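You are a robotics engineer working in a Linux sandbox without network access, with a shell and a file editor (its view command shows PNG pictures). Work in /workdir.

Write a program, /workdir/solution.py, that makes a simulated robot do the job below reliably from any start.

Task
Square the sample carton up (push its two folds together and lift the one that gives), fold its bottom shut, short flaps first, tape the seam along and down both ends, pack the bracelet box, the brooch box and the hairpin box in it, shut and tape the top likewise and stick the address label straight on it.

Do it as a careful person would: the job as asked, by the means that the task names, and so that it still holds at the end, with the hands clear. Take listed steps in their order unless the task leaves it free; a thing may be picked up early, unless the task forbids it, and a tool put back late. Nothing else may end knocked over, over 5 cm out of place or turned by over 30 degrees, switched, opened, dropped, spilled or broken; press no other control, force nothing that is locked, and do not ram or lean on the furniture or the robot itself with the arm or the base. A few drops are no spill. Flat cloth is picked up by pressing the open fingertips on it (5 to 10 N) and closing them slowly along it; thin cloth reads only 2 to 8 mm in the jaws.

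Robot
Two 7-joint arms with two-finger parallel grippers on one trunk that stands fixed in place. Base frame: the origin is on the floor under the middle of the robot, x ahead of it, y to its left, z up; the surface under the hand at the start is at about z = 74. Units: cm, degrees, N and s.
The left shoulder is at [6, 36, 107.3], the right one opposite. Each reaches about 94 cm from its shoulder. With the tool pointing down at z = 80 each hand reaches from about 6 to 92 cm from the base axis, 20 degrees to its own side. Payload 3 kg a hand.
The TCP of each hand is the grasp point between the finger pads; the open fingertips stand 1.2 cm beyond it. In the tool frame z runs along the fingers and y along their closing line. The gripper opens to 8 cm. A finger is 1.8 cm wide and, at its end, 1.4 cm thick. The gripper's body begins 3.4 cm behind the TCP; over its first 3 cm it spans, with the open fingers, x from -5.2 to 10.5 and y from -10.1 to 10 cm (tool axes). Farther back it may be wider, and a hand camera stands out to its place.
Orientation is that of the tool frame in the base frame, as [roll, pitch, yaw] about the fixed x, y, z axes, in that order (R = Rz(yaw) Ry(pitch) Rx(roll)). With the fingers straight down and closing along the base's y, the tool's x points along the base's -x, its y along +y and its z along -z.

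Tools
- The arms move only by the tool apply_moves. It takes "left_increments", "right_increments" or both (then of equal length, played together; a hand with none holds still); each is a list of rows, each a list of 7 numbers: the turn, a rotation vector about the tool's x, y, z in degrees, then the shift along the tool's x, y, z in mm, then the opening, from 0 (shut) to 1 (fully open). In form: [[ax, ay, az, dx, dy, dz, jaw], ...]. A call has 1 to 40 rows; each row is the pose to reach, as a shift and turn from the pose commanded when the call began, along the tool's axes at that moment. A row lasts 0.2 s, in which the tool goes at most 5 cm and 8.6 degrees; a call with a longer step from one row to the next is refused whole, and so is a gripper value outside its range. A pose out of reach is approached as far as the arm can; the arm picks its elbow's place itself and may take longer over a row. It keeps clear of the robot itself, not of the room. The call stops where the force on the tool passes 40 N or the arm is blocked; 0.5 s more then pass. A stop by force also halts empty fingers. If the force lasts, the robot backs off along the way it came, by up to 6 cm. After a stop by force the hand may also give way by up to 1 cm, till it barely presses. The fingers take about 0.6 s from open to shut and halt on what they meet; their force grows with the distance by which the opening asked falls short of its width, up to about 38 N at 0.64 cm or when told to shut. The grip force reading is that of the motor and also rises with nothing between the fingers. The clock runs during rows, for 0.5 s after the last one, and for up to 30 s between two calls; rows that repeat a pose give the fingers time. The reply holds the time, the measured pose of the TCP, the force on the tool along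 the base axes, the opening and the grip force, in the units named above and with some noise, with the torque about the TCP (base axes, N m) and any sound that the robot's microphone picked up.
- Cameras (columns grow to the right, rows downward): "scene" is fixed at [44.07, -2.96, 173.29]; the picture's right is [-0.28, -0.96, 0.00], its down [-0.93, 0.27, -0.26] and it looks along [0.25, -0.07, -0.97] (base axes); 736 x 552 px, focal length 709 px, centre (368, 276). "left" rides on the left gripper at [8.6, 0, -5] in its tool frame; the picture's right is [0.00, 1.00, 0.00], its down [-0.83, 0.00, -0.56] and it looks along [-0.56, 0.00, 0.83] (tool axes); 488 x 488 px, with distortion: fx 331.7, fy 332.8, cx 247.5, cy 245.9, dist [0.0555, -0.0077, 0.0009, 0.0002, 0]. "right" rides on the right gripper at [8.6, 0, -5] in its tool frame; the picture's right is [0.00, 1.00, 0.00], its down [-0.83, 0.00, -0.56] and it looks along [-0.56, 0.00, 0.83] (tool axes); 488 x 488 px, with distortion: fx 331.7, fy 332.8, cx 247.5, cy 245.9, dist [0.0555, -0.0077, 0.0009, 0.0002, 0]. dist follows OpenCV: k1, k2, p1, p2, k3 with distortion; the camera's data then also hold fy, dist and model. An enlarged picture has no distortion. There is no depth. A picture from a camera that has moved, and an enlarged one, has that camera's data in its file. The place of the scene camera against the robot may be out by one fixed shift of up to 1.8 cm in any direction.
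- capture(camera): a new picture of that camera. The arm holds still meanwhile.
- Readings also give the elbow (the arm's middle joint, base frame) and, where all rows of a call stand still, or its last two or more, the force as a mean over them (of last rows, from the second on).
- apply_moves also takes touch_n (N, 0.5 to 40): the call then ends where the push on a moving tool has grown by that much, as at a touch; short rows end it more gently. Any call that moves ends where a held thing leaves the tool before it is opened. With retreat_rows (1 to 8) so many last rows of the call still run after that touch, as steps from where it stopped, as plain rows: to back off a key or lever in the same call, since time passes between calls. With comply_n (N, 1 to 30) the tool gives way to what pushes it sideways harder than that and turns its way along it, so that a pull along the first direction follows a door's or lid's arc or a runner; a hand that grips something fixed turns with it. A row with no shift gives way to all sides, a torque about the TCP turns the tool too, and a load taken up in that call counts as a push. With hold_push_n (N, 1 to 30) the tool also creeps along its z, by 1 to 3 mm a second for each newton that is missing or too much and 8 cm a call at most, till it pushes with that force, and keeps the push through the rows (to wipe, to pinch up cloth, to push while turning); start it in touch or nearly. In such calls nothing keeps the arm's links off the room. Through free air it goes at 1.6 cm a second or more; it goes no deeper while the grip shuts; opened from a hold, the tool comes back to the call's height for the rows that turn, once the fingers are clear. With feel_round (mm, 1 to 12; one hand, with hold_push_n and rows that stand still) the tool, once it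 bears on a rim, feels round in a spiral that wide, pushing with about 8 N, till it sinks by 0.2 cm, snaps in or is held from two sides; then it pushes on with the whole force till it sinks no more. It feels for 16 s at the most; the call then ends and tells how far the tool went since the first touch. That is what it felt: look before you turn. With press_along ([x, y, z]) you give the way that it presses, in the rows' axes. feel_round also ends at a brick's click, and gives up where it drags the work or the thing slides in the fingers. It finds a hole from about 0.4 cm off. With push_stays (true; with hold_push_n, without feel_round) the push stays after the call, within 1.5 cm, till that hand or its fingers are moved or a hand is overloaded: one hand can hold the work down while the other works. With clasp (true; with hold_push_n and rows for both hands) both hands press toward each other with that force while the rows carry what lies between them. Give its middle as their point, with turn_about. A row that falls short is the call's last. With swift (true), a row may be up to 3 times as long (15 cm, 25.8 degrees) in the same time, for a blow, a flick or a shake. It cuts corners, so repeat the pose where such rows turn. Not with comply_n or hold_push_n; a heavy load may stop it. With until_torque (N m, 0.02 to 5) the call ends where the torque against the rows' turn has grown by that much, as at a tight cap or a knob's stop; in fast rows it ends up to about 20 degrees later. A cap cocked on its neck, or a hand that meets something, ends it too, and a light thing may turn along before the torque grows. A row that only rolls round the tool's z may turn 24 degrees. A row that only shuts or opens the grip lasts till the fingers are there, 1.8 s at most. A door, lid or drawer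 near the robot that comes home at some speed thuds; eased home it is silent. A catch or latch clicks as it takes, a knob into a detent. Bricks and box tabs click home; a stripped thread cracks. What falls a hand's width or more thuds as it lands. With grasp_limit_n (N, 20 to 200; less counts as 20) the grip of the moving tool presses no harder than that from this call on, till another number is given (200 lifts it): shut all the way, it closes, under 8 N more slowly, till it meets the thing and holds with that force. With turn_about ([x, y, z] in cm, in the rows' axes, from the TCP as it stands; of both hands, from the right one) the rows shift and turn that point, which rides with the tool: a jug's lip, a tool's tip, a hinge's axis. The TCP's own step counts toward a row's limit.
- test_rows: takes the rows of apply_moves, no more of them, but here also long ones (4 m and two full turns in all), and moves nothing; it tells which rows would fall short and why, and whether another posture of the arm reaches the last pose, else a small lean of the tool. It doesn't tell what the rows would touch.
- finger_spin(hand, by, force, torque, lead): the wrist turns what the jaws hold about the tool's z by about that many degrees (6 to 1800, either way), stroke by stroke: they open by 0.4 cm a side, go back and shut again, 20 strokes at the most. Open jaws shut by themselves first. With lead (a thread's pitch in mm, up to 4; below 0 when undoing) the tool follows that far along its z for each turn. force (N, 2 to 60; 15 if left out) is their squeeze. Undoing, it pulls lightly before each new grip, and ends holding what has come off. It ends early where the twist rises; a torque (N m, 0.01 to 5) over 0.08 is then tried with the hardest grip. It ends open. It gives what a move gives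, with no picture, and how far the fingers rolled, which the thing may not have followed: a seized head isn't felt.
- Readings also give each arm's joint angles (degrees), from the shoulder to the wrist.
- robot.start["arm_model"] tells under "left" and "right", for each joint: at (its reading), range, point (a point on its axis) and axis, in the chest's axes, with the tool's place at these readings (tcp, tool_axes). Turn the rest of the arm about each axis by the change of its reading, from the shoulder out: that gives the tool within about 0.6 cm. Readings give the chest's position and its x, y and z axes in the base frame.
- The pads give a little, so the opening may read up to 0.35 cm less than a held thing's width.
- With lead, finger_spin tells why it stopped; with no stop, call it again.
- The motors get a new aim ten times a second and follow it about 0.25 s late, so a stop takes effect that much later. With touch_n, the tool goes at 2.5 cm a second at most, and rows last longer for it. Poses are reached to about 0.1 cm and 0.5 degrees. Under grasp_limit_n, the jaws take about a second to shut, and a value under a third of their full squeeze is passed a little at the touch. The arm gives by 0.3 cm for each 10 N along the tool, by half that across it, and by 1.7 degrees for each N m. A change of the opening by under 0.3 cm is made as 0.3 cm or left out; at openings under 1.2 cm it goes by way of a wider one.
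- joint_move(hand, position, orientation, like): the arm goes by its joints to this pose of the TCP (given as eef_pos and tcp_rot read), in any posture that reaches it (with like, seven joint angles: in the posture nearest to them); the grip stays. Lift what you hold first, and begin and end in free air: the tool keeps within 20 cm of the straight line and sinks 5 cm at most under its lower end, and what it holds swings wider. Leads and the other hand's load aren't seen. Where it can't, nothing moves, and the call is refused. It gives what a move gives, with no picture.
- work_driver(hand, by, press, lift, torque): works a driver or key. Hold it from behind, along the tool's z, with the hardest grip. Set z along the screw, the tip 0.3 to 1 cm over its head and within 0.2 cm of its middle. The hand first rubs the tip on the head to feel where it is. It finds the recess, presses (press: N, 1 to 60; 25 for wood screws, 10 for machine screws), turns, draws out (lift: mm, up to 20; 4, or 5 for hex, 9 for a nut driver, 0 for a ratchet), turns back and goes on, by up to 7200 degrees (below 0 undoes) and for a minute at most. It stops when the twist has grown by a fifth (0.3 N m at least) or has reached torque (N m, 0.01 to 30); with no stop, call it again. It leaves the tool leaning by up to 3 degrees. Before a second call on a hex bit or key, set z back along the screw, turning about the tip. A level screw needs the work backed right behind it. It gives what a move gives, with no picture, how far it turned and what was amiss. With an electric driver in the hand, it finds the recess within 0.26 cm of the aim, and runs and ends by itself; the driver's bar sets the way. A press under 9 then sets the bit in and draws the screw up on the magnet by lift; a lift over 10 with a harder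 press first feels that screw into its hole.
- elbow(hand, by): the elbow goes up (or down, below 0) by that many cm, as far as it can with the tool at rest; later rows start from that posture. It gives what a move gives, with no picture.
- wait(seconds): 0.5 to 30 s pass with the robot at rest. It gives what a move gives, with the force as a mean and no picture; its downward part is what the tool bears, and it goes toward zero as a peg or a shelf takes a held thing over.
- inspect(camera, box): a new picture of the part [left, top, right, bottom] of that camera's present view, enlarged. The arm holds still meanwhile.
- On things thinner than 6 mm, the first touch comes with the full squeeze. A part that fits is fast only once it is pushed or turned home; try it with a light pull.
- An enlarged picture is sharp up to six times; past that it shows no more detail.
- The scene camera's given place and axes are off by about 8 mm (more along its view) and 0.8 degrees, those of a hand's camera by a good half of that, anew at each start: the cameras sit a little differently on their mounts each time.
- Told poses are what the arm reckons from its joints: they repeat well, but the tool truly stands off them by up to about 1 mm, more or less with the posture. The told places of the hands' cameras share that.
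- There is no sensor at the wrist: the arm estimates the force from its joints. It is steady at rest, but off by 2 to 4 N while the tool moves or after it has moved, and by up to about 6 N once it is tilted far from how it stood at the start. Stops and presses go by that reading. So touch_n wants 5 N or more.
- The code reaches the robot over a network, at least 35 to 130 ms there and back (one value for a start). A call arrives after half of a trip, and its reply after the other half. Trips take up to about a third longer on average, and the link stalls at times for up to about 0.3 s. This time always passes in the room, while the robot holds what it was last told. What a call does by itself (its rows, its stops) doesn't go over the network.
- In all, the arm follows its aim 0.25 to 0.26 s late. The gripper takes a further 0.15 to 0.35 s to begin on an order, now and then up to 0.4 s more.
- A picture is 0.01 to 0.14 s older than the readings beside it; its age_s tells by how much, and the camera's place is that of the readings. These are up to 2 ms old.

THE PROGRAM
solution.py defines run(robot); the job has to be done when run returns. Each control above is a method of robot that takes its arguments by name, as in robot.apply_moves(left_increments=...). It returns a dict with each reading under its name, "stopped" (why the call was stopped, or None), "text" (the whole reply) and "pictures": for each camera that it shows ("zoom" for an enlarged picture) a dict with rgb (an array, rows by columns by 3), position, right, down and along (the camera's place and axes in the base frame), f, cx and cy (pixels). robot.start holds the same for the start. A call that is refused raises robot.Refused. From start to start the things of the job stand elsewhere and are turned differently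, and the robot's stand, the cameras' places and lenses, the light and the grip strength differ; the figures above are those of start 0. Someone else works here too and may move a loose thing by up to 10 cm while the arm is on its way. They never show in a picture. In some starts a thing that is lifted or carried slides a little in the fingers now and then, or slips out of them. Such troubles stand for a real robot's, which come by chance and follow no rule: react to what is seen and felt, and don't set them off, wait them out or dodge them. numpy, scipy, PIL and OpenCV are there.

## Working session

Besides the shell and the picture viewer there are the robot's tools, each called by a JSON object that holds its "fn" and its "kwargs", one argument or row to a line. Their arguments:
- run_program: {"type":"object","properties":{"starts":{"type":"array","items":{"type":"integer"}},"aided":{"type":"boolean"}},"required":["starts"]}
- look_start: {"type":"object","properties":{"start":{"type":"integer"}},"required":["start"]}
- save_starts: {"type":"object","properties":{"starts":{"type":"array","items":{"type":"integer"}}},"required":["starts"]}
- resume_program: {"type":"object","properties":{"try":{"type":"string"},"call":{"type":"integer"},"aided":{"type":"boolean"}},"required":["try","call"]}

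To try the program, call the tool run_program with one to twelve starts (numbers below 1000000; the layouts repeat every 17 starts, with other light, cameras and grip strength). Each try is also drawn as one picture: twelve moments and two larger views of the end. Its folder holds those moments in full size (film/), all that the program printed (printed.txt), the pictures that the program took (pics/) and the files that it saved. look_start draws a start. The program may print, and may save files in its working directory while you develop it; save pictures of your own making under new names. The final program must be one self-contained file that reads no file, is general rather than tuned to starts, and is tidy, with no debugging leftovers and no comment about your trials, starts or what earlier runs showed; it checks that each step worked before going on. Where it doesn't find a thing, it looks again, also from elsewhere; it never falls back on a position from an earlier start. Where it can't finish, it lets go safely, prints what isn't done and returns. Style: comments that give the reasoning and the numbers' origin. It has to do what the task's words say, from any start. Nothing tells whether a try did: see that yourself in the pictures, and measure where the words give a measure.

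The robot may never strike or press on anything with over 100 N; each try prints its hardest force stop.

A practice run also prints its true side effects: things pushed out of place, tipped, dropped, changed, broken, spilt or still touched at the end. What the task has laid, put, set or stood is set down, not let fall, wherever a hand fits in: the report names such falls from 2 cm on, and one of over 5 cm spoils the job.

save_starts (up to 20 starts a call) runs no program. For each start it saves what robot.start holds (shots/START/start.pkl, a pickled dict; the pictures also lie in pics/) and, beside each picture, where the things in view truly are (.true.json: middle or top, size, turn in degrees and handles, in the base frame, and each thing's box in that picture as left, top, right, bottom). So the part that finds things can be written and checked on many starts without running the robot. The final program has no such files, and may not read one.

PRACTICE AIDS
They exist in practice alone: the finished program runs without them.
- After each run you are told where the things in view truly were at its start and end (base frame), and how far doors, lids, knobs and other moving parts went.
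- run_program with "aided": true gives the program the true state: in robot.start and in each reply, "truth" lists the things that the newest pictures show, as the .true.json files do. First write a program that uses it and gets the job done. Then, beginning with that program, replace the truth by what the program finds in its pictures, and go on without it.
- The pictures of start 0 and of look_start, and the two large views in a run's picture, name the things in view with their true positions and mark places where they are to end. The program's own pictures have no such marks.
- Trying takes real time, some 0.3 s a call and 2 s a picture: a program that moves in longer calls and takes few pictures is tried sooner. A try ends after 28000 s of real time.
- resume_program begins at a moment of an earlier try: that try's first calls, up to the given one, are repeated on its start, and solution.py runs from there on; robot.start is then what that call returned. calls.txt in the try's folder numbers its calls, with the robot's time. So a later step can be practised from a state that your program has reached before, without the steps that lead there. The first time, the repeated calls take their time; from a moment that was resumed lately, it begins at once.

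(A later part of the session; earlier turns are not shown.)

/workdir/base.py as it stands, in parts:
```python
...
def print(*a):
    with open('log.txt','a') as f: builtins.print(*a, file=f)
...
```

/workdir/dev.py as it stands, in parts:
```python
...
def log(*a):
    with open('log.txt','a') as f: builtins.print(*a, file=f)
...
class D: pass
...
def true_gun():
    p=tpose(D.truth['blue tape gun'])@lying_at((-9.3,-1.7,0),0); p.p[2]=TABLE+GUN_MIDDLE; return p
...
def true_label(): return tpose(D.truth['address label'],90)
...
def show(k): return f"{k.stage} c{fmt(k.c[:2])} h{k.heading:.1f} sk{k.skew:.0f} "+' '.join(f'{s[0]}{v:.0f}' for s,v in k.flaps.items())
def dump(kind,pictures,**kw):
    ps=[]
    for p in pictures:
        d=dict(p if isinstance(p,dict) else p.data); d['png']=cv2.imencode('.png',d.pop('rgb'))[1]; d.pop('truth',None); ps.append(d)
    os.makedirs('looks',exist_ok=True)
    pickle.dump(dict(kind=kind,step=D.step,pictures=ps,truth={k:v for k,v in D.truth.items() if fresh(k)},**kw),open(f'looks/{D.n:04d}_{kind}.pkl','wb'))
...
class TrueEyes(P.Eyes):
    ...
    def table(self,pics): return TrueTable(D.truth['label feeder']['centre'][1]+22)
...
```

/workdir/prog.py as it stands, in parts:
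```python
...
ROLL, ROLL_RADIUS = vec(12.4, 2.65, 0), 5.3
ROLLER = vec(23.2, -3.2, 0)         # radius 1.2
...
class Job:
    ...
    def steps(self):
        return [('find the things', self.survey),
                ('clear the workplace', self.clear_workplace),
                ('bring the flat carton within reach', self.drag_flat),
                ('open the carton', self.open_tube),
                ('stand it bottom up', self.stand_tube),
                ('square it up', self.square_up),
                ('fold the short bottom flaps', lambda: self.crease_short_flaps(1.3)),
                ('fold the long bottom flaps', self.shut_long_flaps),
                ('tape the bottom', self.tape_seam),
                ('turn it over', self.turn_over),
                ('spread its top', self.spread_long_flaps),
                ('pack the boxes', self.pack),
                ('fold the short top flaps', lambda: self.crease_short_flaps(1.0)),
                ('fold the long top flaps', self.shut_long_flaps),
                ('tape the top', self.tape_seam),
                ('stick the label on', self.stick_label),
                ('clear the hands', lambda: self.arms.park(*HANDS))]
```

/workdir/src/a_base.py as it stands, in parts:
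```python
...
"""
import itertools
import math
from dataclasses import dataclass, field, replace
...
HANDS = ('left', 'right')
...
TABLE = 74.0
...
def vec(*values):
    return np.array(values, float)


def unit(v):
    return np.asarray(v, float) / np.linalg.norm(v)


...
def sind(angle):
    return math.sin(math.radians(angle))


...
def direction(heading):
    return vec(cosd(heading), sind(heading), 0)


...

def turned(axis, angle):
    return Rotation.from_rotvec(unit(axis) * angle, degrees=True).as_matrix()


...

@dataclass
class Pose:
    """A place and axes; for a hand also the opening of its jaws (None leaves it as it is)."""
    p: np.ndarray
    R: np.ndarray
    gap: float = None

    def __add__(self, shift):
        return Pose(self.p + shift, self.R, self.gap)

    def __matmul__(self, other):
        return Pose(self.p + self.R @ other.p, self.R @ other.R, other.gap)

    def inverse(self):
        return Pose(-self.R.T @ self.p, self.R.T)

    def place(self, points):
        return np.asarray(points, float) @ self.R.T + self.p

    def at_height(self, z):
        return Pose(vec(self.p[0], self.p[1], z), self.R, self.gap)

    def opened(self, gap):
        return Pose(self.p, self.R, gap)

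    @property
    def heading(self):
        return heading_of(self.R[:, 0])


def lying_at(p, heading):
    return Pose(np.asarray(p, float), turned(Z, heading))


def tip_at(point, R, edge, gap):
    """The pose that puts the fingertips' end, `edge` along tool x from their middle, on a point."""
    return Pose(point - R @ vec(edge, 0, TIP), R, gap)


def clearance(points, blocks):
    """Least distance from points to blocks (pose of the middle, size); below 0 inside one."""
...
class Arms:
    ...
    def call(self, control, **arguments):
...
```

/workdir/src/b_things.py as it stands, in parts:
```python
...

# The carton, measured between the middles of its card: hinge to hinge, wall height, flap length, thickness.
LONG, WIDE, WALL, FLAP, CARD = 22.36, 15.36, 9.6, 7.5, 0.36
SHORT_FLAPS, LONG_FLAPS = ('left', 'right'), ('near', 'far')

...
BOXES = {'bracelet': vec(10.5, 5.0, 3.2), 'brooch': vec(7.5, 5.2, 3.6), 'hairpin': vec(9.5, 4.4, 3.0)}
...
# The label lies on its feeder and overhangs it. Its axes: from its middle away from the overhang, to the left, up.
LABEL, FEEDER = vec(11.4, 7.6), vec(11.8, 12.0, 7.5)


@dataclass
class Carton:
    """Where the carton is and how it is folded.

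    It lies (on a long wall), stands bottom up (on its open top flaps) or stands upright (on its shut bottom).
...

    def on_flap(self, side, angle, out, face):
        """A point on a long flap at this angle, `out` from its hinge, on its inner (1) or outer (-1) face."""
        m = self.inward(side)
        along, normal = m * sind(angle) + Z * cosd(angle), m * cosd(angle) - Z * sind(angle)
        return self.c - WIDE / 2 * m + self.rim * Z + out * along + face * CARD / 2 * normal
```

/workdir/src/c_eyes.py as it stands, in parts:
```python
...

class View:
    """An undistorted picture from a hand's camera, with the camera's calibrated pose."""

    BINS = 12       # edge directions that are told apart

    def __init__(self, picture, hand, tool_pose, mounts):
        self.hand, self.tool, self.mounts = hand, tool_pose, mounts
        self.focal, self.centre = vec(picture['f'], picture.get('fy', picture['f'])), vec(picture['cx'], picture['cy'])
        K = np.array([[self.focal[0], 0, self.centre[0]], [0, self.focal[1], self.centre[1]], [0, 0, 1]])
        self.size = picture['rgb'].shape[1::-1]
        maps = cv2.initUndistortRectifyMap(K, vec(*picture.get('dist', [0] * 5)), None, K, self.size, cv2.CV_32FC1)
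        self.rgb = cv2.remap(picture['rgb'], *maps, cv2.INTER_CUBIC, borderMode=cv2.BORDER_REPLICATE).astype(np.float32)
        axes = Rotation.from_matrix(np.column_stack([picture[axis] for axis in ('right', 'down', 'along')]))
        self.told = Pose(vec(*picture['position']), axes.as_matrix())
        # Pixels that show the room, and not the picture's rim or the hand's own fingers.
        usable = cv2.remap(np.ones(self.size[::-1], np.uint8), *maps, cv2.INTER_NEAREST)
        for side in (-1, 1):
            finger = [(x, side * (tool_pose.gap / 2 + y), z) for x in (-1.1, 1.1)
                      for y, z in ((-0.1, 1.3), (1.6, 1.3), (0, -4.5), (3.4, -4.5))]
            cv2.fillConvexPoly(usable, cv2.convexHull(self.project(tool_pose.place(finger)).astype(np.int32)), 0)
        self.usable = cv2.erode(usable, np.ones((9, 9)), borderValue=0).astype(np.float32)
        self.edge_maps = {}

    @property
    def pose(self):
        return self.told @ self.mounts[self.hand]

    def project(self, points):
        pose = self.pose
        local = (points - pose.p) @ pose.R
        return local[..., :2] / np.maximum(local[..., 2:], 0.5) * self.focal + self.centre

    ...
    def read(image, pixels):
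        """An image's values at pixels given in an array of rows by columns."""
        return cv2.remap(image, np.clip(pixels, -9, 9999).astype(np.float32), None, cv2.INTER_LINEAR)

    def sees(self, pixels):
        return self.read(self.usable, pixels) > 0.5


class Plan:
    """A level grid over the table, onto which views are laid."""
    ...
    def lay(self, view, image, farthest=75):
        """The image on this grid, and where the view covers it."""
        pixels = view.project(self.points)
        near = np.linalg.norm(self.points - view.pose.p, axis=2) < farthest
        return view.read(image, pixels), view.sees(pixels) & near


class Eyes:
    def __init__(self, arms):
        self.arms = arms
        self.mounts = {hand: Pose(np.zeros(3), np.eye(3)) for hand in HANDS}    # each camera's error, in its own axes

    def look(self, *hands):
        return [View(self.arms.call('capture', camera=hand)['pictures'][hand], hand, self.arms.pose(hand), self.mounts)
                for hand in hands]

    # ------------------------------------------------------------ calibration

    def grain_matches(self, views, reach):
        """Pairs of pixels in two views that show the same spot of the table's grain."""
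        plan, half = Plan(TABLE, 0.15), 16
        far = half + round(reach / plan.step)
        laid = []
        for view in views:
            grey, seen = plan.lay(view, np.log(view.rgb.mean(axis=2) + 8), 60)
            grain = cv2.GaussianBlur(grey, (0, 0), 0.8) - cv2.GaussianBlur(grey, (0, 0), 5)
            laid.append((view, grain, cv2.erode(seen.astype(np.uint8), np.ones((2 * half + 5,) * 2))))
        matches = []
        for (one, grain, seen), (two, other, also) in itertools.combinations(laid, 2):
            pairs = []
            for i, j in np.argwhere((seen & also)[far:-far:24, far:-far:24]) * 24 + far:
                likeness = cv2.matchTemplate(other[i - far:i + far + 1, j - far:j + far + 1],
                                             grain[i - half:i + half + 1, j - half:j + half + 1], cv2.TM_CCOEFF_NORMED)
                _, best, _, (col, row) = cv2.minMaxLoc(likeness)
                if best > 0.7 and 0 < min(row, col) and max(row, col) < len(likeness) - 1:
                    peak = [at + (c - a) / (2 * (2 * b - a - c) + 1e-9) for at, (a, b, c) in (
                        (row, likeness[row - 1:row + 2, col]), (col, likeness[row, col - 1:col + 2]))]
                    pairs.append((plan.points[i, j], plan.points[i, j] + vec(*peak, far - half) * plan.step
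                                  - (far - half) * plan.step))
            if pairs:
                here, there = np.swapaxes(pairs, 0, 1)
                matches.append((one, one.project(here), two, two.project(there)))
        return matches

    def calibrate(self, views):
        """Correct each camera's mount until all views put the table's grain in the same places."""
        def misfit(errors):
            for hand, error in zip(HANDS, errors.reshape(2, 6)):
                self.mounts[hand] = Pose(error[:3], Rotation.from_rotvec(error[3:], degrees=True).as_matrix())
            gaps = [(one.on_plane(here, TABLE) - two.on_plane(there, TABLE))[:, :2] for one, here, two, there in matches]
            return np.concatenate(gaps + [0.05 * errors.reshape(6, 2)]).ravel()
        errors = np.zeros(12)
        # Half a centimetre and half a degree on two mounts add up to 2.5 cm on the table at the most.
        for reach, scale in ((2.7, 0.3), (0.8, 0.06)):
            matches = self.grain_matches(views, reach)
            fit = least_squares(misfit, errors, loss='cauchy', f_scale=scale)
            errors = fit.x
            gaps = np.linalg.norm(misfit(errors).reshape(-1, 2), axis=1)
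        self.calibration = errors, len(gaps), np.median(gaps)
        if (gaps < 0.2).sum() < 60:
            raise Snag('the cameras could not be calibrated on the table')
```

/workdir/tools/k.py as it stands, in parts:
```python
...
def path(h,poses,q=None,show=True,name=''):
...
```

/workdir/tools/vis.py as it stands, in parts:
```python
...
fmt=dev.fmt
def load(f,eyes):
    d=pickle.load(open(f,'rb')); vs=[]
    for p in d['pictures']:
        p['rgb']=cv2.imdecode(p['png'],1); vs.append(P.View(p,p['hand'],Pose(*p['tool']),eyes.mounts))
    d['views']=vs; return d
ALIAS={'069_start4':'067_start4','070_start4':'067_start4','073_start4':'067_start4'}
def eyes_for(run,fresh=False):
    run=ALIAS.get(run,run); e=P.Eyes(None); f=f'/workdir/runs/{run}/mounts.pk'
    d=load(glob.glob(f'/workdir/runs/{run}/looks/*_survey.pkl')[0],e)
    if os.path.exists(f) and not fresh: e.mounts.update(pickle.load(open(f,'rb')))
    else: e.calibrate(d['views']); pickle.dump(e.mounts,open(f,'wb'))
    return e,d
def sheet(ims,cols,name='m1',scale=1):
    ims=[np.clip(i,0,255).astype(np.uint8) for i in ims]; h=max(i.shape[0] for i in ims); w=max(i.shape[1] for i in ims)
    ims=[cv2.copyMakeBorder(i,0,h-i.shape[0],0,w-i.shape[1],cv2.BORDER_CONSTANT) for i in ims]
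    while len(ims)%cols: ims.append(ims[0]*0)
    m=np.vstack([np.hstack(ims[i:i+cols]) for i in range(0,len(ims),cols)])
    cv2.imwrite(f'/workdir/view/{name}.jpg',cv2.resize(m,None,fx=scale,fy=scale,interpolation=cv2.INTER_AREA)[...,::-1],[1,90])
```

View /workdir/view/m1.jpg

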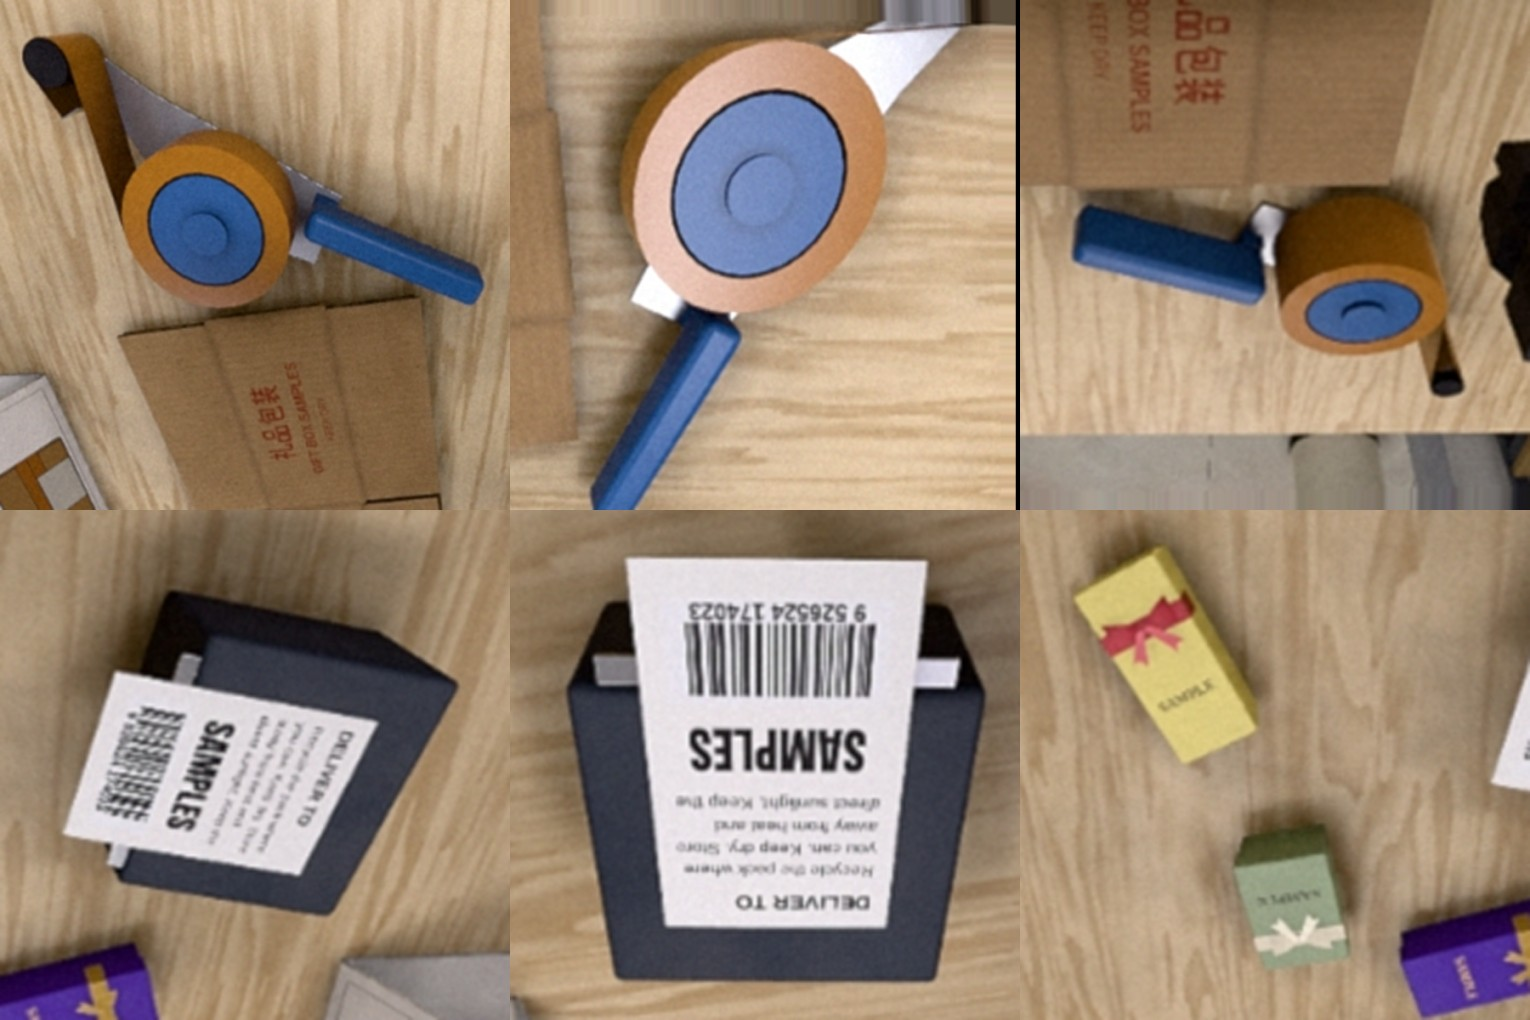

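```bash
cd /workdir && python3 - <<'EOF'
p='/workdir/src/b_things.py'
s=open(p).read()
s=s.replace('''# The carton, measured between the middles''','''@dataclass
class Shape:
    """What a camera sees of a thing: solid blocks (pose of the middle, size), further lines, spots of one colour."""
    blocks: list
    lines: list = ()
    colour: str = 'wood'
    spots: np.ndarray = field(default_factory=lambda: np.zeros((0, 3)))

    def at(self, pose):
        return Shape([(pose @ block, size) for block, size in self.blocks], [pose.place(line) for line in self.lines],
                     self.colour, pose.place(self.spots))

    def strokes(self):
        """The two ends of every short piece of the edges."""
        lines = [pose.place(line) for pose, size in self.blocks for line in block_edges(*size)] + list(self.lines)
        return np.vstack([line[:-1] for line in lines]), np.vstack([line[1:] for line in lines])

    def hides(self, points, eye):
        """Whether a block lies between each point and the eye."""
        hidden = np.zeros(len(points), bool)
        for pose, size in self.blocks:
            start, ray, half = (points - pose.p) @ pose.R, (eye - points) @ pose.R + 1e-9, np.asarray(size) / 2 - 0.02
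            crossings = np.sort([(-half - start) / ray, (half - start) / ray], axis=0)
            hidden |= np.maximum(crossings[0].max(axis=1), 0) < np.minimum(crossings[1].min(axis=1), 1)
        return hidden


@functools.cache
def block_edges(*size):
    return [np.linspace(corner, corner + size[axis] * np.eye(3)[axis], round(size[axis]) + 1)
            for corner in np.array(list(itertools.product((-0.5, 0.5), repeat=3))) * size
            for axis in range(3) if corner[axis] < 0 and size[axis] > 1]


def block(middle, size):
    return lying_at(middle, 0), size


def ring(middle, radius):
    return np.array([middle + radius * direction(angle) for angle in np.linspace(0, 360, round(8 * radius) + 5)])


def spots(middle, length, width, count=6):
    steps = np.linspace(-0.5, 0.5, count)
    return np.array([middle + vec(length * x, width * y, 0) for x in steps for y in steps])


# Colours, as the logarithms of red over green and of blue over green, less those of the table's wood.
PALETTE = {'wood': (0, 0), 'card': (0.08, -0.13), 'print': (0.3, -0.2), 'tape': (0.22, -0.65), 'red': (1.0, 0),
           'grey': (-0.15, 0.28), 'blue': (-0.5, 0.65), 'bracelet': (0.25, 1.0), 'brooch': (-0.21, 0.03),
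           'hairpin': (-0.08, -0.21)}

# The carton, measured between the middles''')
s=s.replace('''LABEL, FEEDER = vec(11.4, 7.6), vec(11.8, 12.0, 7.5)
''','''LABEL, FEEDER = vec(11.4, 7.6), vec(11.8, 12.0, 7.5)


def box_shape(name):
    length, width, height = BOXES[name]
    return Shape([block((0, 0, 0), BOXES[name])], (), name, spots(height / 2 * Z, length - 1, width - 1))
''')
s=s.replace('''    def on_flap(self''','''    def shape(self):
        """Four walls with a flap at either end; the hinges between the walls lie on their inner faces."""
        lower = 90 if self.stage == 'upright' else 0
        across, blocks = direction(self.skew), []
        for side, along, middle, length in (('near', X, -7.5 * across, 22), ('far', -X, 7.5 * across, 22),
                                            ('left', -across, -11 * X, 15), ('right', across, 11 * X, 15)):
            inward = np.cross(Z, along)
            wall = Pose(middle - CARD / 2 * inward, np.column_stack([along, inward, Z]))
            blocks.append((wall, (length, CARD, WALL)))
            for up, angle in ((1, self.flaps[side]), (-1, lower)):
                hinge = Pose(up * (WALL / 2 - CARD * (side in SHORT_FLAPS)) * Z, turned(X, -up * angle))
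                blocks.append((wall @ hinge @ lying_at(up * FLAP / 2 * Z, 0), (length - FLAP_PLAY, CARD, FLAP)))
        if self.stage == 'lying':
            # The far wall is on top and shows its print.
            return Shape(blocks, (), 'print', spots(0 * X, 9, 4) @ turned(X, 90) + 7.5 * across + CARD * Y).at(
                Pose(self.c + (TABLE + CARD + 7.5 * sind(self.skew)) * Z, np.column_stack([self.a, Z, -self.n])))
        return Shape(blocks).at(lying_at(self.c + (self.rim - WALL / 2) * Z, self.heading))

    def on_flap(self''')
s=s.replace("SHORT_FLAPS, LONG_FLAPS =","FLAP_PLAY = 0.3\nSHORT_FLAPS, LONG_FLAPS =")
open(p,'w').write(s)

p='/workdir/src/a_base.py'
s=open(p).read()
s=s.replace("import itertools\n","import functools\nimport itertools\n")
s=s.replace('''def turned(axis, angle):
    return Rotation.from_rotvec(unit(axis) * angle, degrees=True).as_matrix()
''','''def turned(axis, angle):
    return cv2.Rodrigues(unit(axis) * math.radians(angle))[0]
''')
open(p,'w').write(s)

p='/workdir/src/c_eyes.py'
s=open(p).read()
s=s.replace('''    BINS = 12       # edge directions that are told apart

''','')
s=s.replace("def __init__(self, picture, hand, tool_pose, mounts):\n        self.hand, self.tool, self.mounts = hand, tool_pose, mounts",
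"def __init__(self, picture, hand, tool_pose, camera):\n        self.hand, self.tool, self.camera = hand, tool_pose, camera")
s=s.replace('''        self.edge_maps = {}

    @property
    def pose(self):
        return self.told @ self.mounts[self.hand]
''','''        red, green, blue = np.log(self.rgb + 8).transpose(2, 0, 1)
        self.shades = np.dstack([(red + green + blue) / 3, red - green, blue - green])
        self.cue_maps = {}

    @property
    def pose(self):
        return self.told @ self.camera.mount

    @functools.cached_property
    def colours(self):
        """For each pixel, the nearest colour of the palette."""
        tint = cv2.GaussianBlur(self.shades, (0, 0), 1)[..., 1:] - self.camera.wood
        return np.argmin([((tint - colour) ** 2) @ (1, 0.4) for colour in PALETTE.values()], axis=0)

    def shows(self, colour):
        return (self.colours == list(PALETTE).index(colour)).astype(np.float32)

    def cues(self, blur, colour):
        """For each pixel its edge, as a vector at twice the angle of the edge's normal, and the share of a colour.

        Twice the angle makes an edge count the same whichever side is the darker. The vector is nearly
        1 long on the crest of any clear edge, so that no single strong edge outweighs the rest.
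        """
        if (blur, colour) not in self.cue_maps:
            smooth = cv2.GaussianBlur(self.shades, (0, 0), blur) * np.float32([1, 2, 1.3])
            dx, dy = (cv2.Sobel(smooth, -1, *way) * (blur / 8) for way in ((1, 0), (0, 1)))
            edge = np.dstack([(dx * dx - dy * dy).sum(axis=2), 2 * (dx * dy).sum(axis=2)])
            strength = np.sqrt(np.linalg.norm(edge, axis=2)) + 1e-6
            crest = cv2.dilate(strength, np.ones((2 * round(1.5 * blur) + 1,) * 2))
            cues = np.dstack([edge / (strength * (crest + 0.04))[..., None], cv2.GaussianBlur(self.shows(colour), (0, 0), blur)])
            self.cue_maps[blur, colour] = cues * self.usable[..., None]
        return self.cue_maps[blur, colour]
''')
s=s.replace('''class View:''','''@dataclass
class Camera:
    """What is learnt about a hand's camera: its mount's error, in its own axes, and the table's tint as it sees it."""
    mount: Pose = field(default_factory=lambda: lying_at((0, 0, 0), 0))
    wood: np.ndarray = field(default_factory=lambda: vec(0.17, -0.3))


class View:''')
s=s.replace('''class Eyes:
    def __init__(self, arms):
        self.arms = arms
        self.mounts = {hand: Pose(np.zeros(3), np.eye(3)) for hand in HANDS}    # each camera's error, in its own axes

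    def look(self, *hands):
        return [View(self.arms.call('capture', camera=hand)['pictures'][hand], hand, self.arms.pose(hand), self.mounts)
                for hand in hands]
''','''class Overlay:
    """A shape laid over views. It scores how well the shape would fit them with slightly other parameters."""

    def __init__(self, views, shape_of, values, blur):
        def points_of(shape):
            return np.vstack([np.mean(shape.strokes(), axis=0), shape.spots])
        self.values, shape = values, shape_of(values)
        points, (starts, ends) = points_of(shape), shape.strokes()
        # The points at the present values, then how they move with each parameter.
        motion = np.array([points] + [(points_of(shape_of(values + step)) - points) / 0.1 for step in 0.1 * np.eye(len(values))])
        self.layers, self.length = [], 1e-6
        for view in views:
            pose = view.pose
            seen = view.sees(view.project(points)[None])[0] & ~shape.hides(points, pose.p)
            if seen.sum() < 5:
                continue
            du, dv = (view.project(ends) - view.project(starts)).T
            length = np.hypot(du, dv) + 1e-9
            weights = np.zeros((len(points), 3))
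            weights[:len(starts), :2] = np.column_stack([dv * dv - du * du, -2 * du * dv]) / length[:, None]
            self.length += length[seen[:len(starts)]].sum()
            weights[len(starts):, 2] = 0.5 * length[seen[:len(starts)]].sum() / max(len(shape.spots), 1)
            local = motion[:, seen] @ pose.R
            local[0] -= pose.p @ pose.R
            pixels = max(1.0, round(blur * view.focal[0] / np.median(local[0, :, 2])))
            self.layers.append((view, view.cues(pixels, shape.colour), local.astype(np.float32), weights[seen].astype(np.float32)))

    def scores(self, trials):
        """For each trial: the length in pixels that lies on the pictures' edges, and the like for the colour."""
        offsets = np.column_stack([np.ones(len(trials)), trials - self.values]).astype(np.float32)
        total = np.zeros((len(trials), 3))
        for view, cues, local, weights in self.layers:
            at = np.tensordot(offsets, local, 1)
            pixels = at[..., :2] / np.maximum(at[..., 2:], 0.5) * np.float32(view.focal) + np.float32(view.centre)
            total += np.einsum('tpc,pc->tc', view.read(cues, pixels), weights)
        return np.column_stack([total[:, 0] + total[:, 1], total[:, 2]])


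@dataclass
class Fit:
    values: np.ndarray
    score: float
    edges: float        # the share of the shape's visible edges that the pictures bear out
    colour: float       # the share of its spots that have its colour


def fit(views, shape_of, starts, spread, keep=4):
    """The parameters, within `spread` of one of the starts, at which a shape fits the views best.

    Trials strewn over blurred pictures give a few candidates; each is then narrowed down on ever sharper ones.
    """
    random, spread = np.random.default_rng(0), np.asarray(spread, float)
    candidates = []
    for start in starts:
        overlay = Overlay(views, shape_of, np.asarray(start, float), 0.6)
        # Things are mostly where they were expected, so half of the trials stay near the start.
        reach = np.repeat([1, 0.25], 3000 // max(2, len(starts)))[:, None] * spread
        trials = start + reach * random.uniform(-1, 1, reach.shape)
        candidates += zip(overlay.scores(trials).sum(axis=1), trials)
    candidates, fits = [values for _, values in sorted(candidates, key=lambda c: -c[0])], []
    while candidates and len(fits) < keep:
        values = candidates[0]
        candidates = [other for other in candidates[:200] if np.abs((other - values) / spread).max() > 0.3]
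        for blur in (0.6, 0.25, 0.08):
            overlay = Overlay(views, shape_of, values, blur)
            # A step moves the shape's points by about as much as the pictures are blurred.
            lever = np.max([np.linalg.norm(local[1:], axis=2).max(axis=1) for *_, local, _ in overlay.layers] or [1], axis=0)
            scatter = np.diag(np.minimum((blur + 0.1) / (lever + 1e-6), spread / 2) ** 2) * 2
            for _ in range(7):
                trials = random.multivariate_normal(values, scatter, 120)
                best = trials[np.argsort(-overlay.scores(trials).sum(axis=1))[:15]]
                scatter = 0.4 * scatter + 0.6 * (best - values).T @ (best - values) / len(best)
                values = best.mean(axis=0)
        overlay = Overlay(views, shape_of, values, 0.08)
        edges, colour = overlay.scores(values[None])[0]
        fits.append(Fit(values, edges + colour - 0.15 * overlay.length, edges / overlay.length, 2 * colour / overlay.length))
    return max(fits, key=lambda f: f.score)


class Eyes:
    def __init__(self, arms):
        self.arms = arms
        self.cameras = {hand: Camera() for hand in HANDS}

    def look(self, *hands):
        return [View(self.arms.call('capture', camera=hand)['pictures'][hand], hand, self.arms.pose(hand), self.cameras[hand])
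                for hand in hands]
''')
s=s.replace("self.mounts[hand] = Pose(","self.cameras[hand].mount = Pose(")
s=s.replace("np.log(view.rgb.mean(axis=2) + 8), 60)","view.shades[..., 0].copy(), 60)")
s=s.replace('''        self.calibration = errors, len(gaps), np.median(gaps)
''','')
s+='''        # Most of what lies before the robot is bare table.
        plan = Plan(TABLE, 1, (42, -65), (78, 18))
        for hand, camera in self.cameras.items():
            laid = [plan.lay(view, view.shades) for view in views if view.hand == hand]
            camera.wood = np.median(np.vstack([shades[seen] for shades, seen in laid]), axis=0)[1:]
'''
open(p,'w').write(s)

p='/workdir/tools/vis.py'
s=open(p).read()
s=s.replace("eyes.mounts))","eyes.cameras[p['hand']]))").replace("mounts.pk","cameras.pk").replace("e.mounts.update(pickle.load(open(f,'rb')))","[e.cameras[h].__dict__.update(c.__dict__) for h,c in pickle.load(open(f,'rb')).items()]").replace("pickle.dump(e.mounts","pickle.dump(e.cameras")
s+='''
def draw(v,shape,colour=(0,255,255),im=None,s=2):
    im=cv2.resize(np.clip(v.rgb*1.2,0,255).astype(np.uint8),None,fx=s,fy=s,interpolation=cv2.INTER_CUBIC) if im is None else im
    a,b=shape.strokes(); ok=~shape.hides((a+b)/2,v.pose.p)
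    for p in v.project((a+b)[ok]/2): cv2.circle(im,tuple(np.round(((p+.5)*s-.5)*8).astype(int).clip(-99999,99999).tolist()),10,colour,-1,cv2.LINE_AA,3)
    return im
'''
open(p,'w').write(s)
EOF
cat > exp.py <<'EOF'
import sys; sys.path.insert(0,'/workdir/tools')
from vis import *
e,d=eyes_for('074_start0'); print(e.cameras['left'].wood,e.cameras['right'].wood)
ims=[]
for n,i in (('0060',0),('0075',1),('0091',0),('0129',1),('0191',0),('0216',1)):
    d=load(f'runs/074_start0/looks/{n}_carton.pkl',e); v=d['views'][i]; print(dev.show(d['true']))
    ims.append(draw(v,d['true'].shape())[30:830,130:850])
sheet(ims,3,scale=0.8)
EOF
python3 exp.py
```

```text
[ 0.16 -0.24] [ 0.17 -0.25]
lying c[57.4 -20.8] h-90.0 sk2 l0 r0 n0 f0
lying c[57.4 -20.4] h-90.0 sk21 l0 r0 n0 f0
bottom up c[55.3 -4.6] h-60.0 sk26 l0 r-0 n0 f-0
bottom up c[54.9 -12.7] h-58.0 sk87 l112 r112 n-0 f-1
bottom up c[55.4 -12.6] h-56.0 sk87 l97 r102 n90 f91
upright c[55.0 -12.6] h-59.0 sk93 l2 r2 n-76 f-74
```

View /workdir/view/m1.jpg

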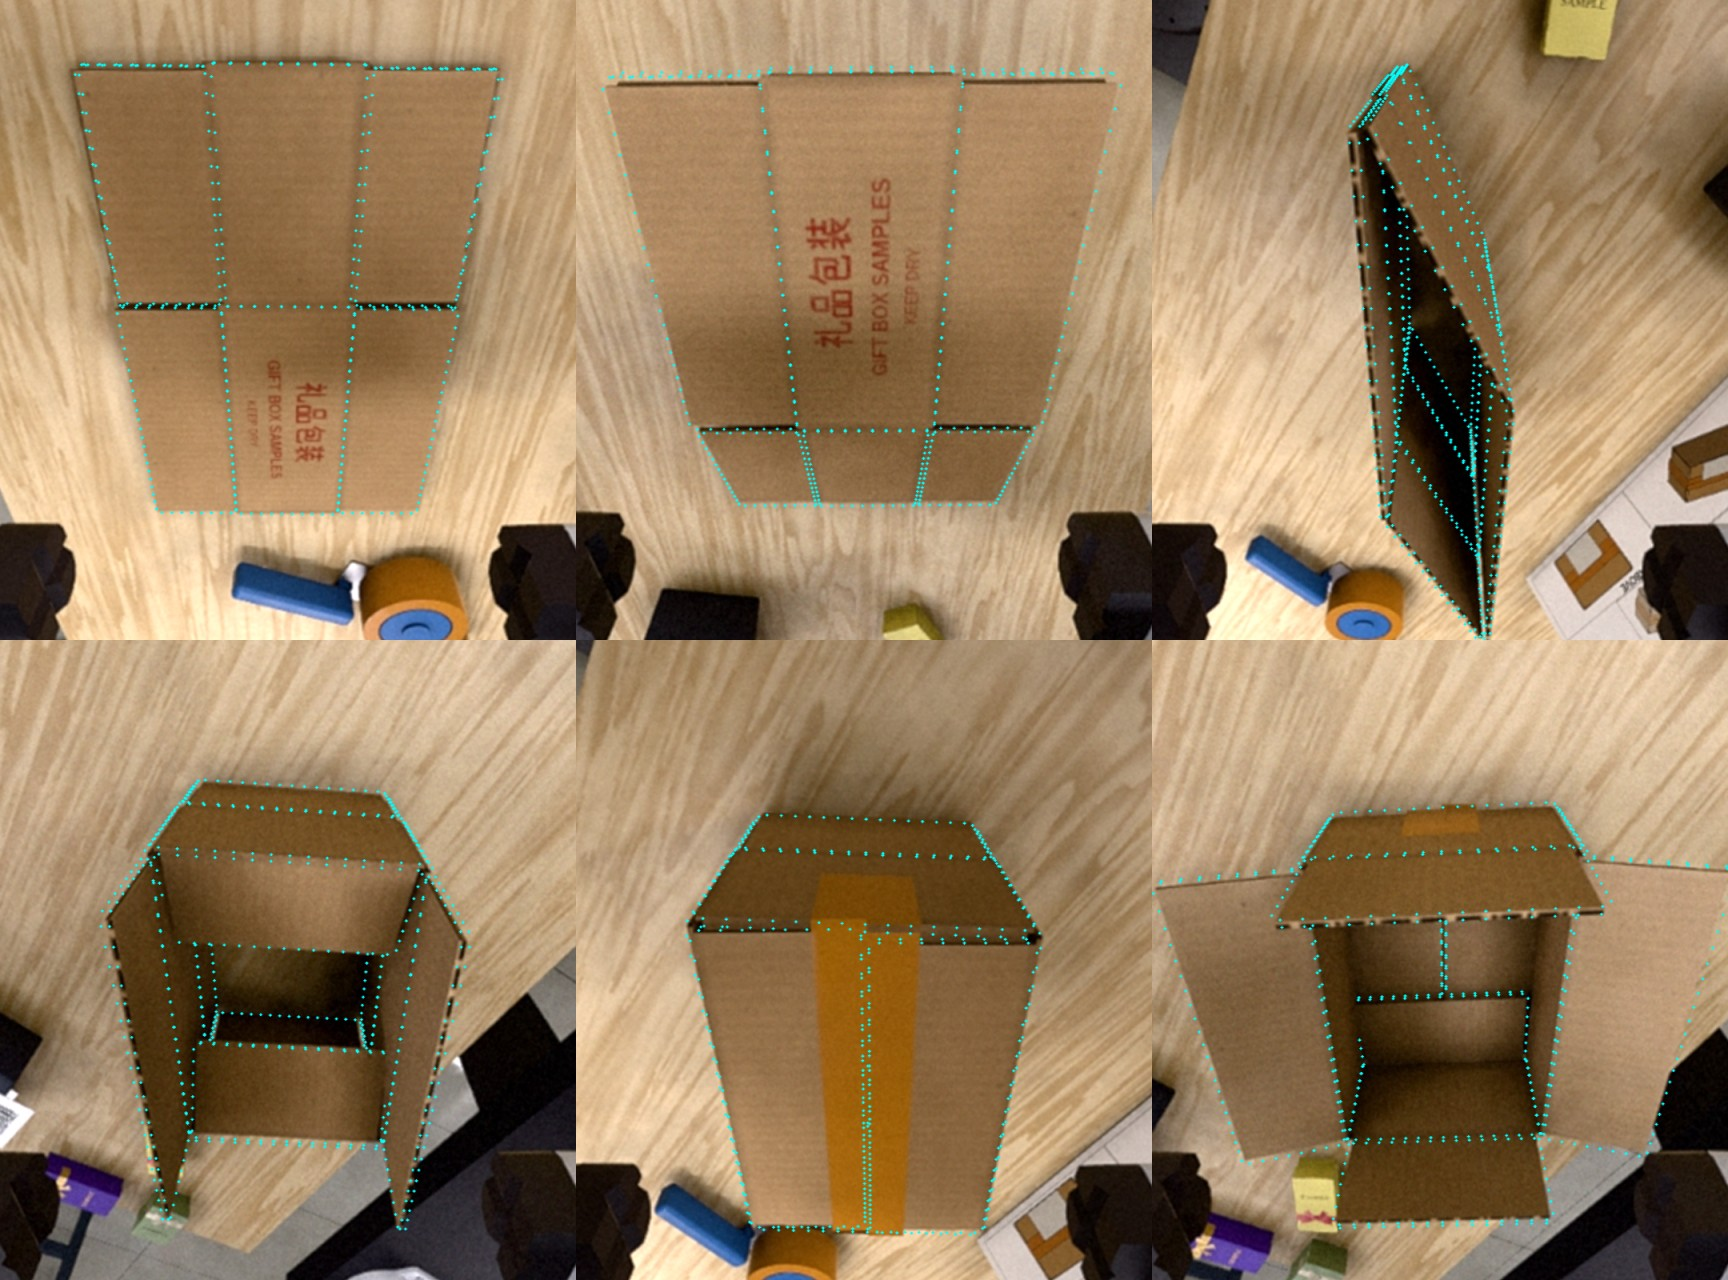

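```bash
cd /workdir && cat > exp.py <<'EOF'
import sys; sys.path.insert(0,'/workdir/tools')
from vis import *
def cshape(k,pl,ps,fl,fs,wl,ws,dz):
    lower = 90 if k.stage == 'upright' else 0
    across, blocks = direction(k.skew), []
    class S(Shape):
        def strokes(s):
            lines=[pose.place(line*np.array(size)/n) for (pose,size),n in zip(s.blocks,NS) for line in block_edges(*n)]
            return np.vstack([l[:-1] for l in lines]), np.vstack([l[1:] for l in lines])
    NS=[]
    for side, along, middle, length in (('near', X, -7.5 * across, 22), ('far', -X, 7.5 * across, 22),('left', -across, -11 * X, 15), ('right', across, 11 * X, 15)):
        inward = np.cross(Z, along); sh=side in SHORT_FLAPS
        wall = Pose(middle - CARD / 2 * inward, np.column_stack([along, inward, Z]))
        blocks.append((wall, (length+(ws if sh else wl), CARD, WALL-0.72*sh))); NS.append((length,CARD,WALL))
        for up, angle in ((1, k.flaps[side]), (-1, lower)):
            F=FLAP+(fs if sh else fl)
            hinge = Pose(up * (WALL / 2 - CARD * sh) * Z, turned(X, -up * angle))
            blocks.append((wall @ hinge @ lying_at(up * F / 2 * Z, 0), (length - (ps if sh else pl), CARD, F))); NS.append((length,CARD,FLAP))
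    if k.stage == 'lying': T=Pose(k.c + (TABLE + dz+CARD + 7.5 * sind(k.skew)) * Z, np.column_stack([k.a, Z, -k.n]))
    else: T=lying_at(k.c + (k.rim +dz- WALL / 2) * Z, k.heading)
    return S([(T@b,s) for b,s in blocks])
for run in ('074_start0','067_start4','070_start4'):
  e,_=eyes_for(run)
  for f in sorted(glob.glob(f'runs/{run}/looks/*_carton.pkl')):
    d=load(f,e); t=d['true']
    if len(d['views'])<2 or d['step']=='pack the boxes': continue
    so=lambda v: cshape(replace(t,c=t.c+vec(v[0],v[1],0),heading=t.heading+v[2]),*v[3:])
    t0=time.time(); r=fit(d['views'],so,[[0,0,0,.5,.5,0,0,0,0,0]],[.3,.3,1,.4,.4,.3,.3,.3,.3,.2],keep=2)
    print(f[-15:-11],dev.show(t)[:60].ljust(60),fmt(r.values,2),round(r.edges,2),round(time.time()-t0,1))
EOF
python3 exp.py
```

```text
0060 lying c[57.4 -20.8] h-90.0 sk2 l0 r0 n0 f0                   [-0.26 0.08 0.25 0.87 0.46 0.12 0.20 0.23 -0.00 -0.13] 0.33 0.7
0075 lying c[57.4 -20.4] h-90.0 sk21 l0 r0 n0 f0                  [-0.08 0.23 0.02 0.37 0.79 0.18 0.08 0.30 -0.28 -0.48] 0.34 0.6
0091 bottom up c[55.3 -4.6] h-60.0 sk26 l0 r-0 n0 f-0             [-0.10 0.14 -0.19 0.80 0.56 -0.44 -0.26 -0.15 0.14 0.11] 0.36 0.8
0116 bottom up c[54.8 -12.8] h-57.0 sk87 l68 r85 n-0 f-1          [-0.04 0.03 -0.03 0.83 0.72 -0.04 0.10 -0.28 -0.17 -0.11] 0.41 0.7
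0129 bottom up c[54.9 -12.7] h-58.0 sk87 l112 r112 n-0 f-1        [-0.05 0.03 0.37 0.99 0.68 -0.04 0.11 -0.34 -0.13 -0.09] 0.39 0.7
0191 bottom up c[55.4 -12.6] h-56.0 sk87 l97 r102 n90 f91         [0.04 0.07 -0.35 0.81 0.78 -2.17 2.01 0.31 -0.19 -0.26] 0.41 0.6
0204 upright c[55.0 -12.5] h-59.0 sk93 l2 r2 n1 f-0               [-0.05 -0.04 0.38 0.96 0.36 -0.01 -0.03 -0.67 0.12 -0.15] 0.33 0.7
0216 upright c[55.0 -12.6] h-59.0 sk93 l2 r2 n-76 f-74            [0.02 0.09 0.46 0.70 0.74 -0.00 0.05 -0.38 0.11 -0.15] 0.4 0.7
0294 upright c[55.2 -12.4] h-58.0 sk93 l95 r95 n-76 f-74          [0.01 -0.01 0.50 0.78 0.73 0.01 0.15 -0.31 -0.18 -0.22] 0.45 0.6
0356 upright c[55.5 -12.5] h-57.0 sk93 l95 r94 n90 f90            [-0.07 0.11 0.13 0.79 -0.44 -0.71 -0.46 -0.35 -0.14 -0.12] 0.32 0.6
0395 upright c[55.4 -12.2] h-57.0 sk93 l95 r93 n90 f90            [-0.10 0.03 0.43 0.91 0.45 0.15 -0.85 -0.16 -0.24 -0.23] 0.43 0.6
0060 lying c[57.6 -18.8] h-91.0 sk2 l0 r0 n0 f0                   [0.15 0.07 0.20 0.79 0.62 0.29 0.06 0.10 -0.49 -0.10] 0.38 0.7
0075 lying c[57.6 -18.5] h-91.0 sk22 l0 r0 n0 f0                  [-0.30 0.23 0.52 0.34 0.72 0.35 0.43 0.36 0.10 -0.45] 0.38 0.6
0091 bottom up c[55.2 -2.7] h-60.0 sk26 l0 r-0 n0 f0              [-0.09 0.03 0.64 1.44 0.53 -0.75 -0.24 -0.34 0.18 0.22] 0.4 0.8
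0116 bottom up c[55.1 -10.7] h-57.0 sk87 l68 r91 n-0 f-1          [-0.10 -0.00 0.03 1.10 0.84 -0.37 0.08 -0.46 -0.28 0.04] 0.44 0.7
0129 bottom up c[55.2 -10.8] h-59.0 sk87 l110 r111 n-0 f-1        [-0.07 -0.04 0.18 1.08 0.79 -0.24 0.09 -0.58 -0.32 -0.07] 0.44 0.7
0203 upright c[55.2 -10.7] h-61.0 sk93 l2 r2 n1 f1                [-0.16 -0.09 0.63 1.29 0.88 -0.04 -0.26 -1.17 -0.00 0.17] 0.4 0.7
0217 upright c[55.1 -10.8] h-61.0 sk93 l2 r2 n-76 f-74            [-0.11 -0.03 0.45 0.83 0.74 -0.03 -0.05 -0.51 -0.09 -0.07] 0.45 0.7
0295 upright c[55.1 -10.4] h-61.0 sk93 l97 r95 n-76 f-74          [-0.10 -0.11 0.75 0.81 0.73 0.01 0.14 -0.25 -0.09 -0.14] 0.49 0.7
0356 upright c[55.3 -10.5] h-60.0 sk93 l96 r95 n90 f90            [-0.06 0.04 0.11 0.98 0.07 -2.15 0.05 -0.36 -0.23 -0.18] 0.52 0.6
0395 upright c[55.3 -10.1] h-60.0 sk93 l96 r95 n90 f90            [-0.12 -0.08 0.03 0.87 0.24 0.14 -0.47 -0.37 -0.09 -0.18] 0.44 0.6
```

```bash
cd /workdir && cat > exp.py <<'EOF'
import sys; sys.path.insert(0,'/workdir/tools')
from vis import *
A=np.linspace(0,360,41); U=np.array([direction(a) for a in A])
class S(Shape):
    def strokes(s):
        lines=[pose.place(line*np.array(size)/n) for (pose,size),n in zip(s.blocks,s.NS) for line in block_edges(*n)]+list(s.lines)
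        return np.vstack([l[:-1] for l in lines]), np.vstack([l[1:] for l in lines])
def gshape(T,v):
    x,y,h,ru,rv,rz,r1,r2,hl,hw,hh,qu,qv=v
    c=ROLL+vec(ru,rv,rz); s=Shape([block((0,0,0),(hl,hw,hh))],[c+r1*U,c+r2*U,ROLLER+vec(qu,qv,rz)+1.2*U[::4]]).at(T@lying_at((x,y,0),h))
    s=S(s.blocks,s.lines); s.NS=[(12,2,3)]; return s
def lshape(T,v):
    x,y,h,z,ll,lw,fx,fl,fw,fh=v
    s=Shape([block((0,0,z),(ll,lw,.06)),block((fx,0,-7.5+fh/2),(fl,fw,fh))]).at(T@lying_at((x,y,0),h))
    s=S(s.blocks,s.lines); s.NS=[(11,8,.06),(12,12,7)]; return s
ims=[]
for run in ['067_start4']+[f'074_start{i}' for i in (0,3,7,8,9,13)]:
    e,d=eyes_for(run)
    dev.D.truth=pickle.load(open(f'runs/{run}/looks/survey_truth.pk','rb')) if os.path.exists(f'runs/{run}/looks/survey_truth.pk') else d['truth']
    if 'blue tape gun' not in dev.D.truth: continue
    T=dev.true_gun(); vs=d['views']+[load(f,e)['views'][0] for f in sorted(glob.glob(f'runs/{run}/looks/*_gun.pkl'))[:2]]
    r=fit(vs,lambda v:gshape(T,v),[[0,0,0,0,0,2.4,5.3,3.6,12.6,2.2,3,0,0]],[.3,.3,1,.2,.2,.3,.2,.3,.3,.2,.4,.3,.3],keep=3)
    print('gun',fmt(r.values,2),round(r.edges,2))
    if run=='074_start0': ims+=[draw(v,gshape(T,r.values)) for v in (vs[3],vs[7])]
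    if 'address label' not in dev.D.truth: continue
    T=dev.true_label()
    r=fit(d['views'],lambda v:lshape(T,v),[[0,0,0,0,11.4,7.6,3,11,12,7.4]],[.3,.3,1,.2,.2,.2,.5,.8,.3,.2],keep=3)
    print('   label',fmt(r.values,2),round(r.edges,2))
    if run=='074_start0': ims+=[draw(v,lshape(T,r.values)) for v in (d['views'][2],)]
sheet([ims[0][:600,:700],ims[1][:950,100:800],ims[2][100:700,376:]],3,scale=0.8)
EOF
python3 exp.py
```

```text
gun [0.72 -0.02 1.00 -0.26 -0.00 2.24 5.30 3.60 12.75 2.01 2.47 -0.47 0.28] 0.72
   label [-0.11 -0.09 -0.01 -0.19 11.59 7.68 2.93 10.69 11.79 7.18] 0.69
gun [0.79 0.06 -0.49 -0.35 -0.02 2.22 5.27 3.59 12.61 1.98 2.44 -0.83 -0.01] 0.7
   label [-0.09 0.08 0.13 -0.09 11.57 7.70 2.95 10.68 11.80 7.30] 0.73
gun [0.66 -0.15 0.54 0.05 0.16 2.56 5.38 3.62 12.79 1.89 2.82 -0.23 0.19] 0.76
   label [0.18 -0.29 -0.54 0.21 11.85 7.73 3.29 10.92 11.47 7.22] 0.62
gun [0.74 -0.07 0.78 0.04 0.00 2.49 5.42 3.67 12.86 2.09 2.35 -0.08 0.16] 0.73
   label [-0.05 -0.19 -0.90 0.10 11.74 7.73 3.39 10.78 11.80 7.18] 0.72
gun [0.64 0.09 -0.59 -0.05 0.02 2.23 5.43 3.70 13.02 2.01 2.56 -0.46 -0.09] 0.81
   label [0.11 0.01 0.70 -0.13 11.80 7.75 3.04 10.65 11.74 7.13] 0.7
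gun [0.68 -0.06 -0.32 -0.06 -0.06 2.61 5.38 3.67 13.03 2.16 2.34 -0.04 -0.16] 0.71
   label [0.40 -0.20 -0.60 0.00 11.73 7.84 3.05 10.83 11.94 7.36] 0.69
gun [0.30 -0.04 0.60 0.35 -0.07 2.92 5.45 3.69 11.65 2.07 2.12 -0.69 0.22] 0.7
   label [0.20 -0.20 -0.26 0.22 11.54 7.75 2.99 10.85 11.80 7.51] 0.64
```

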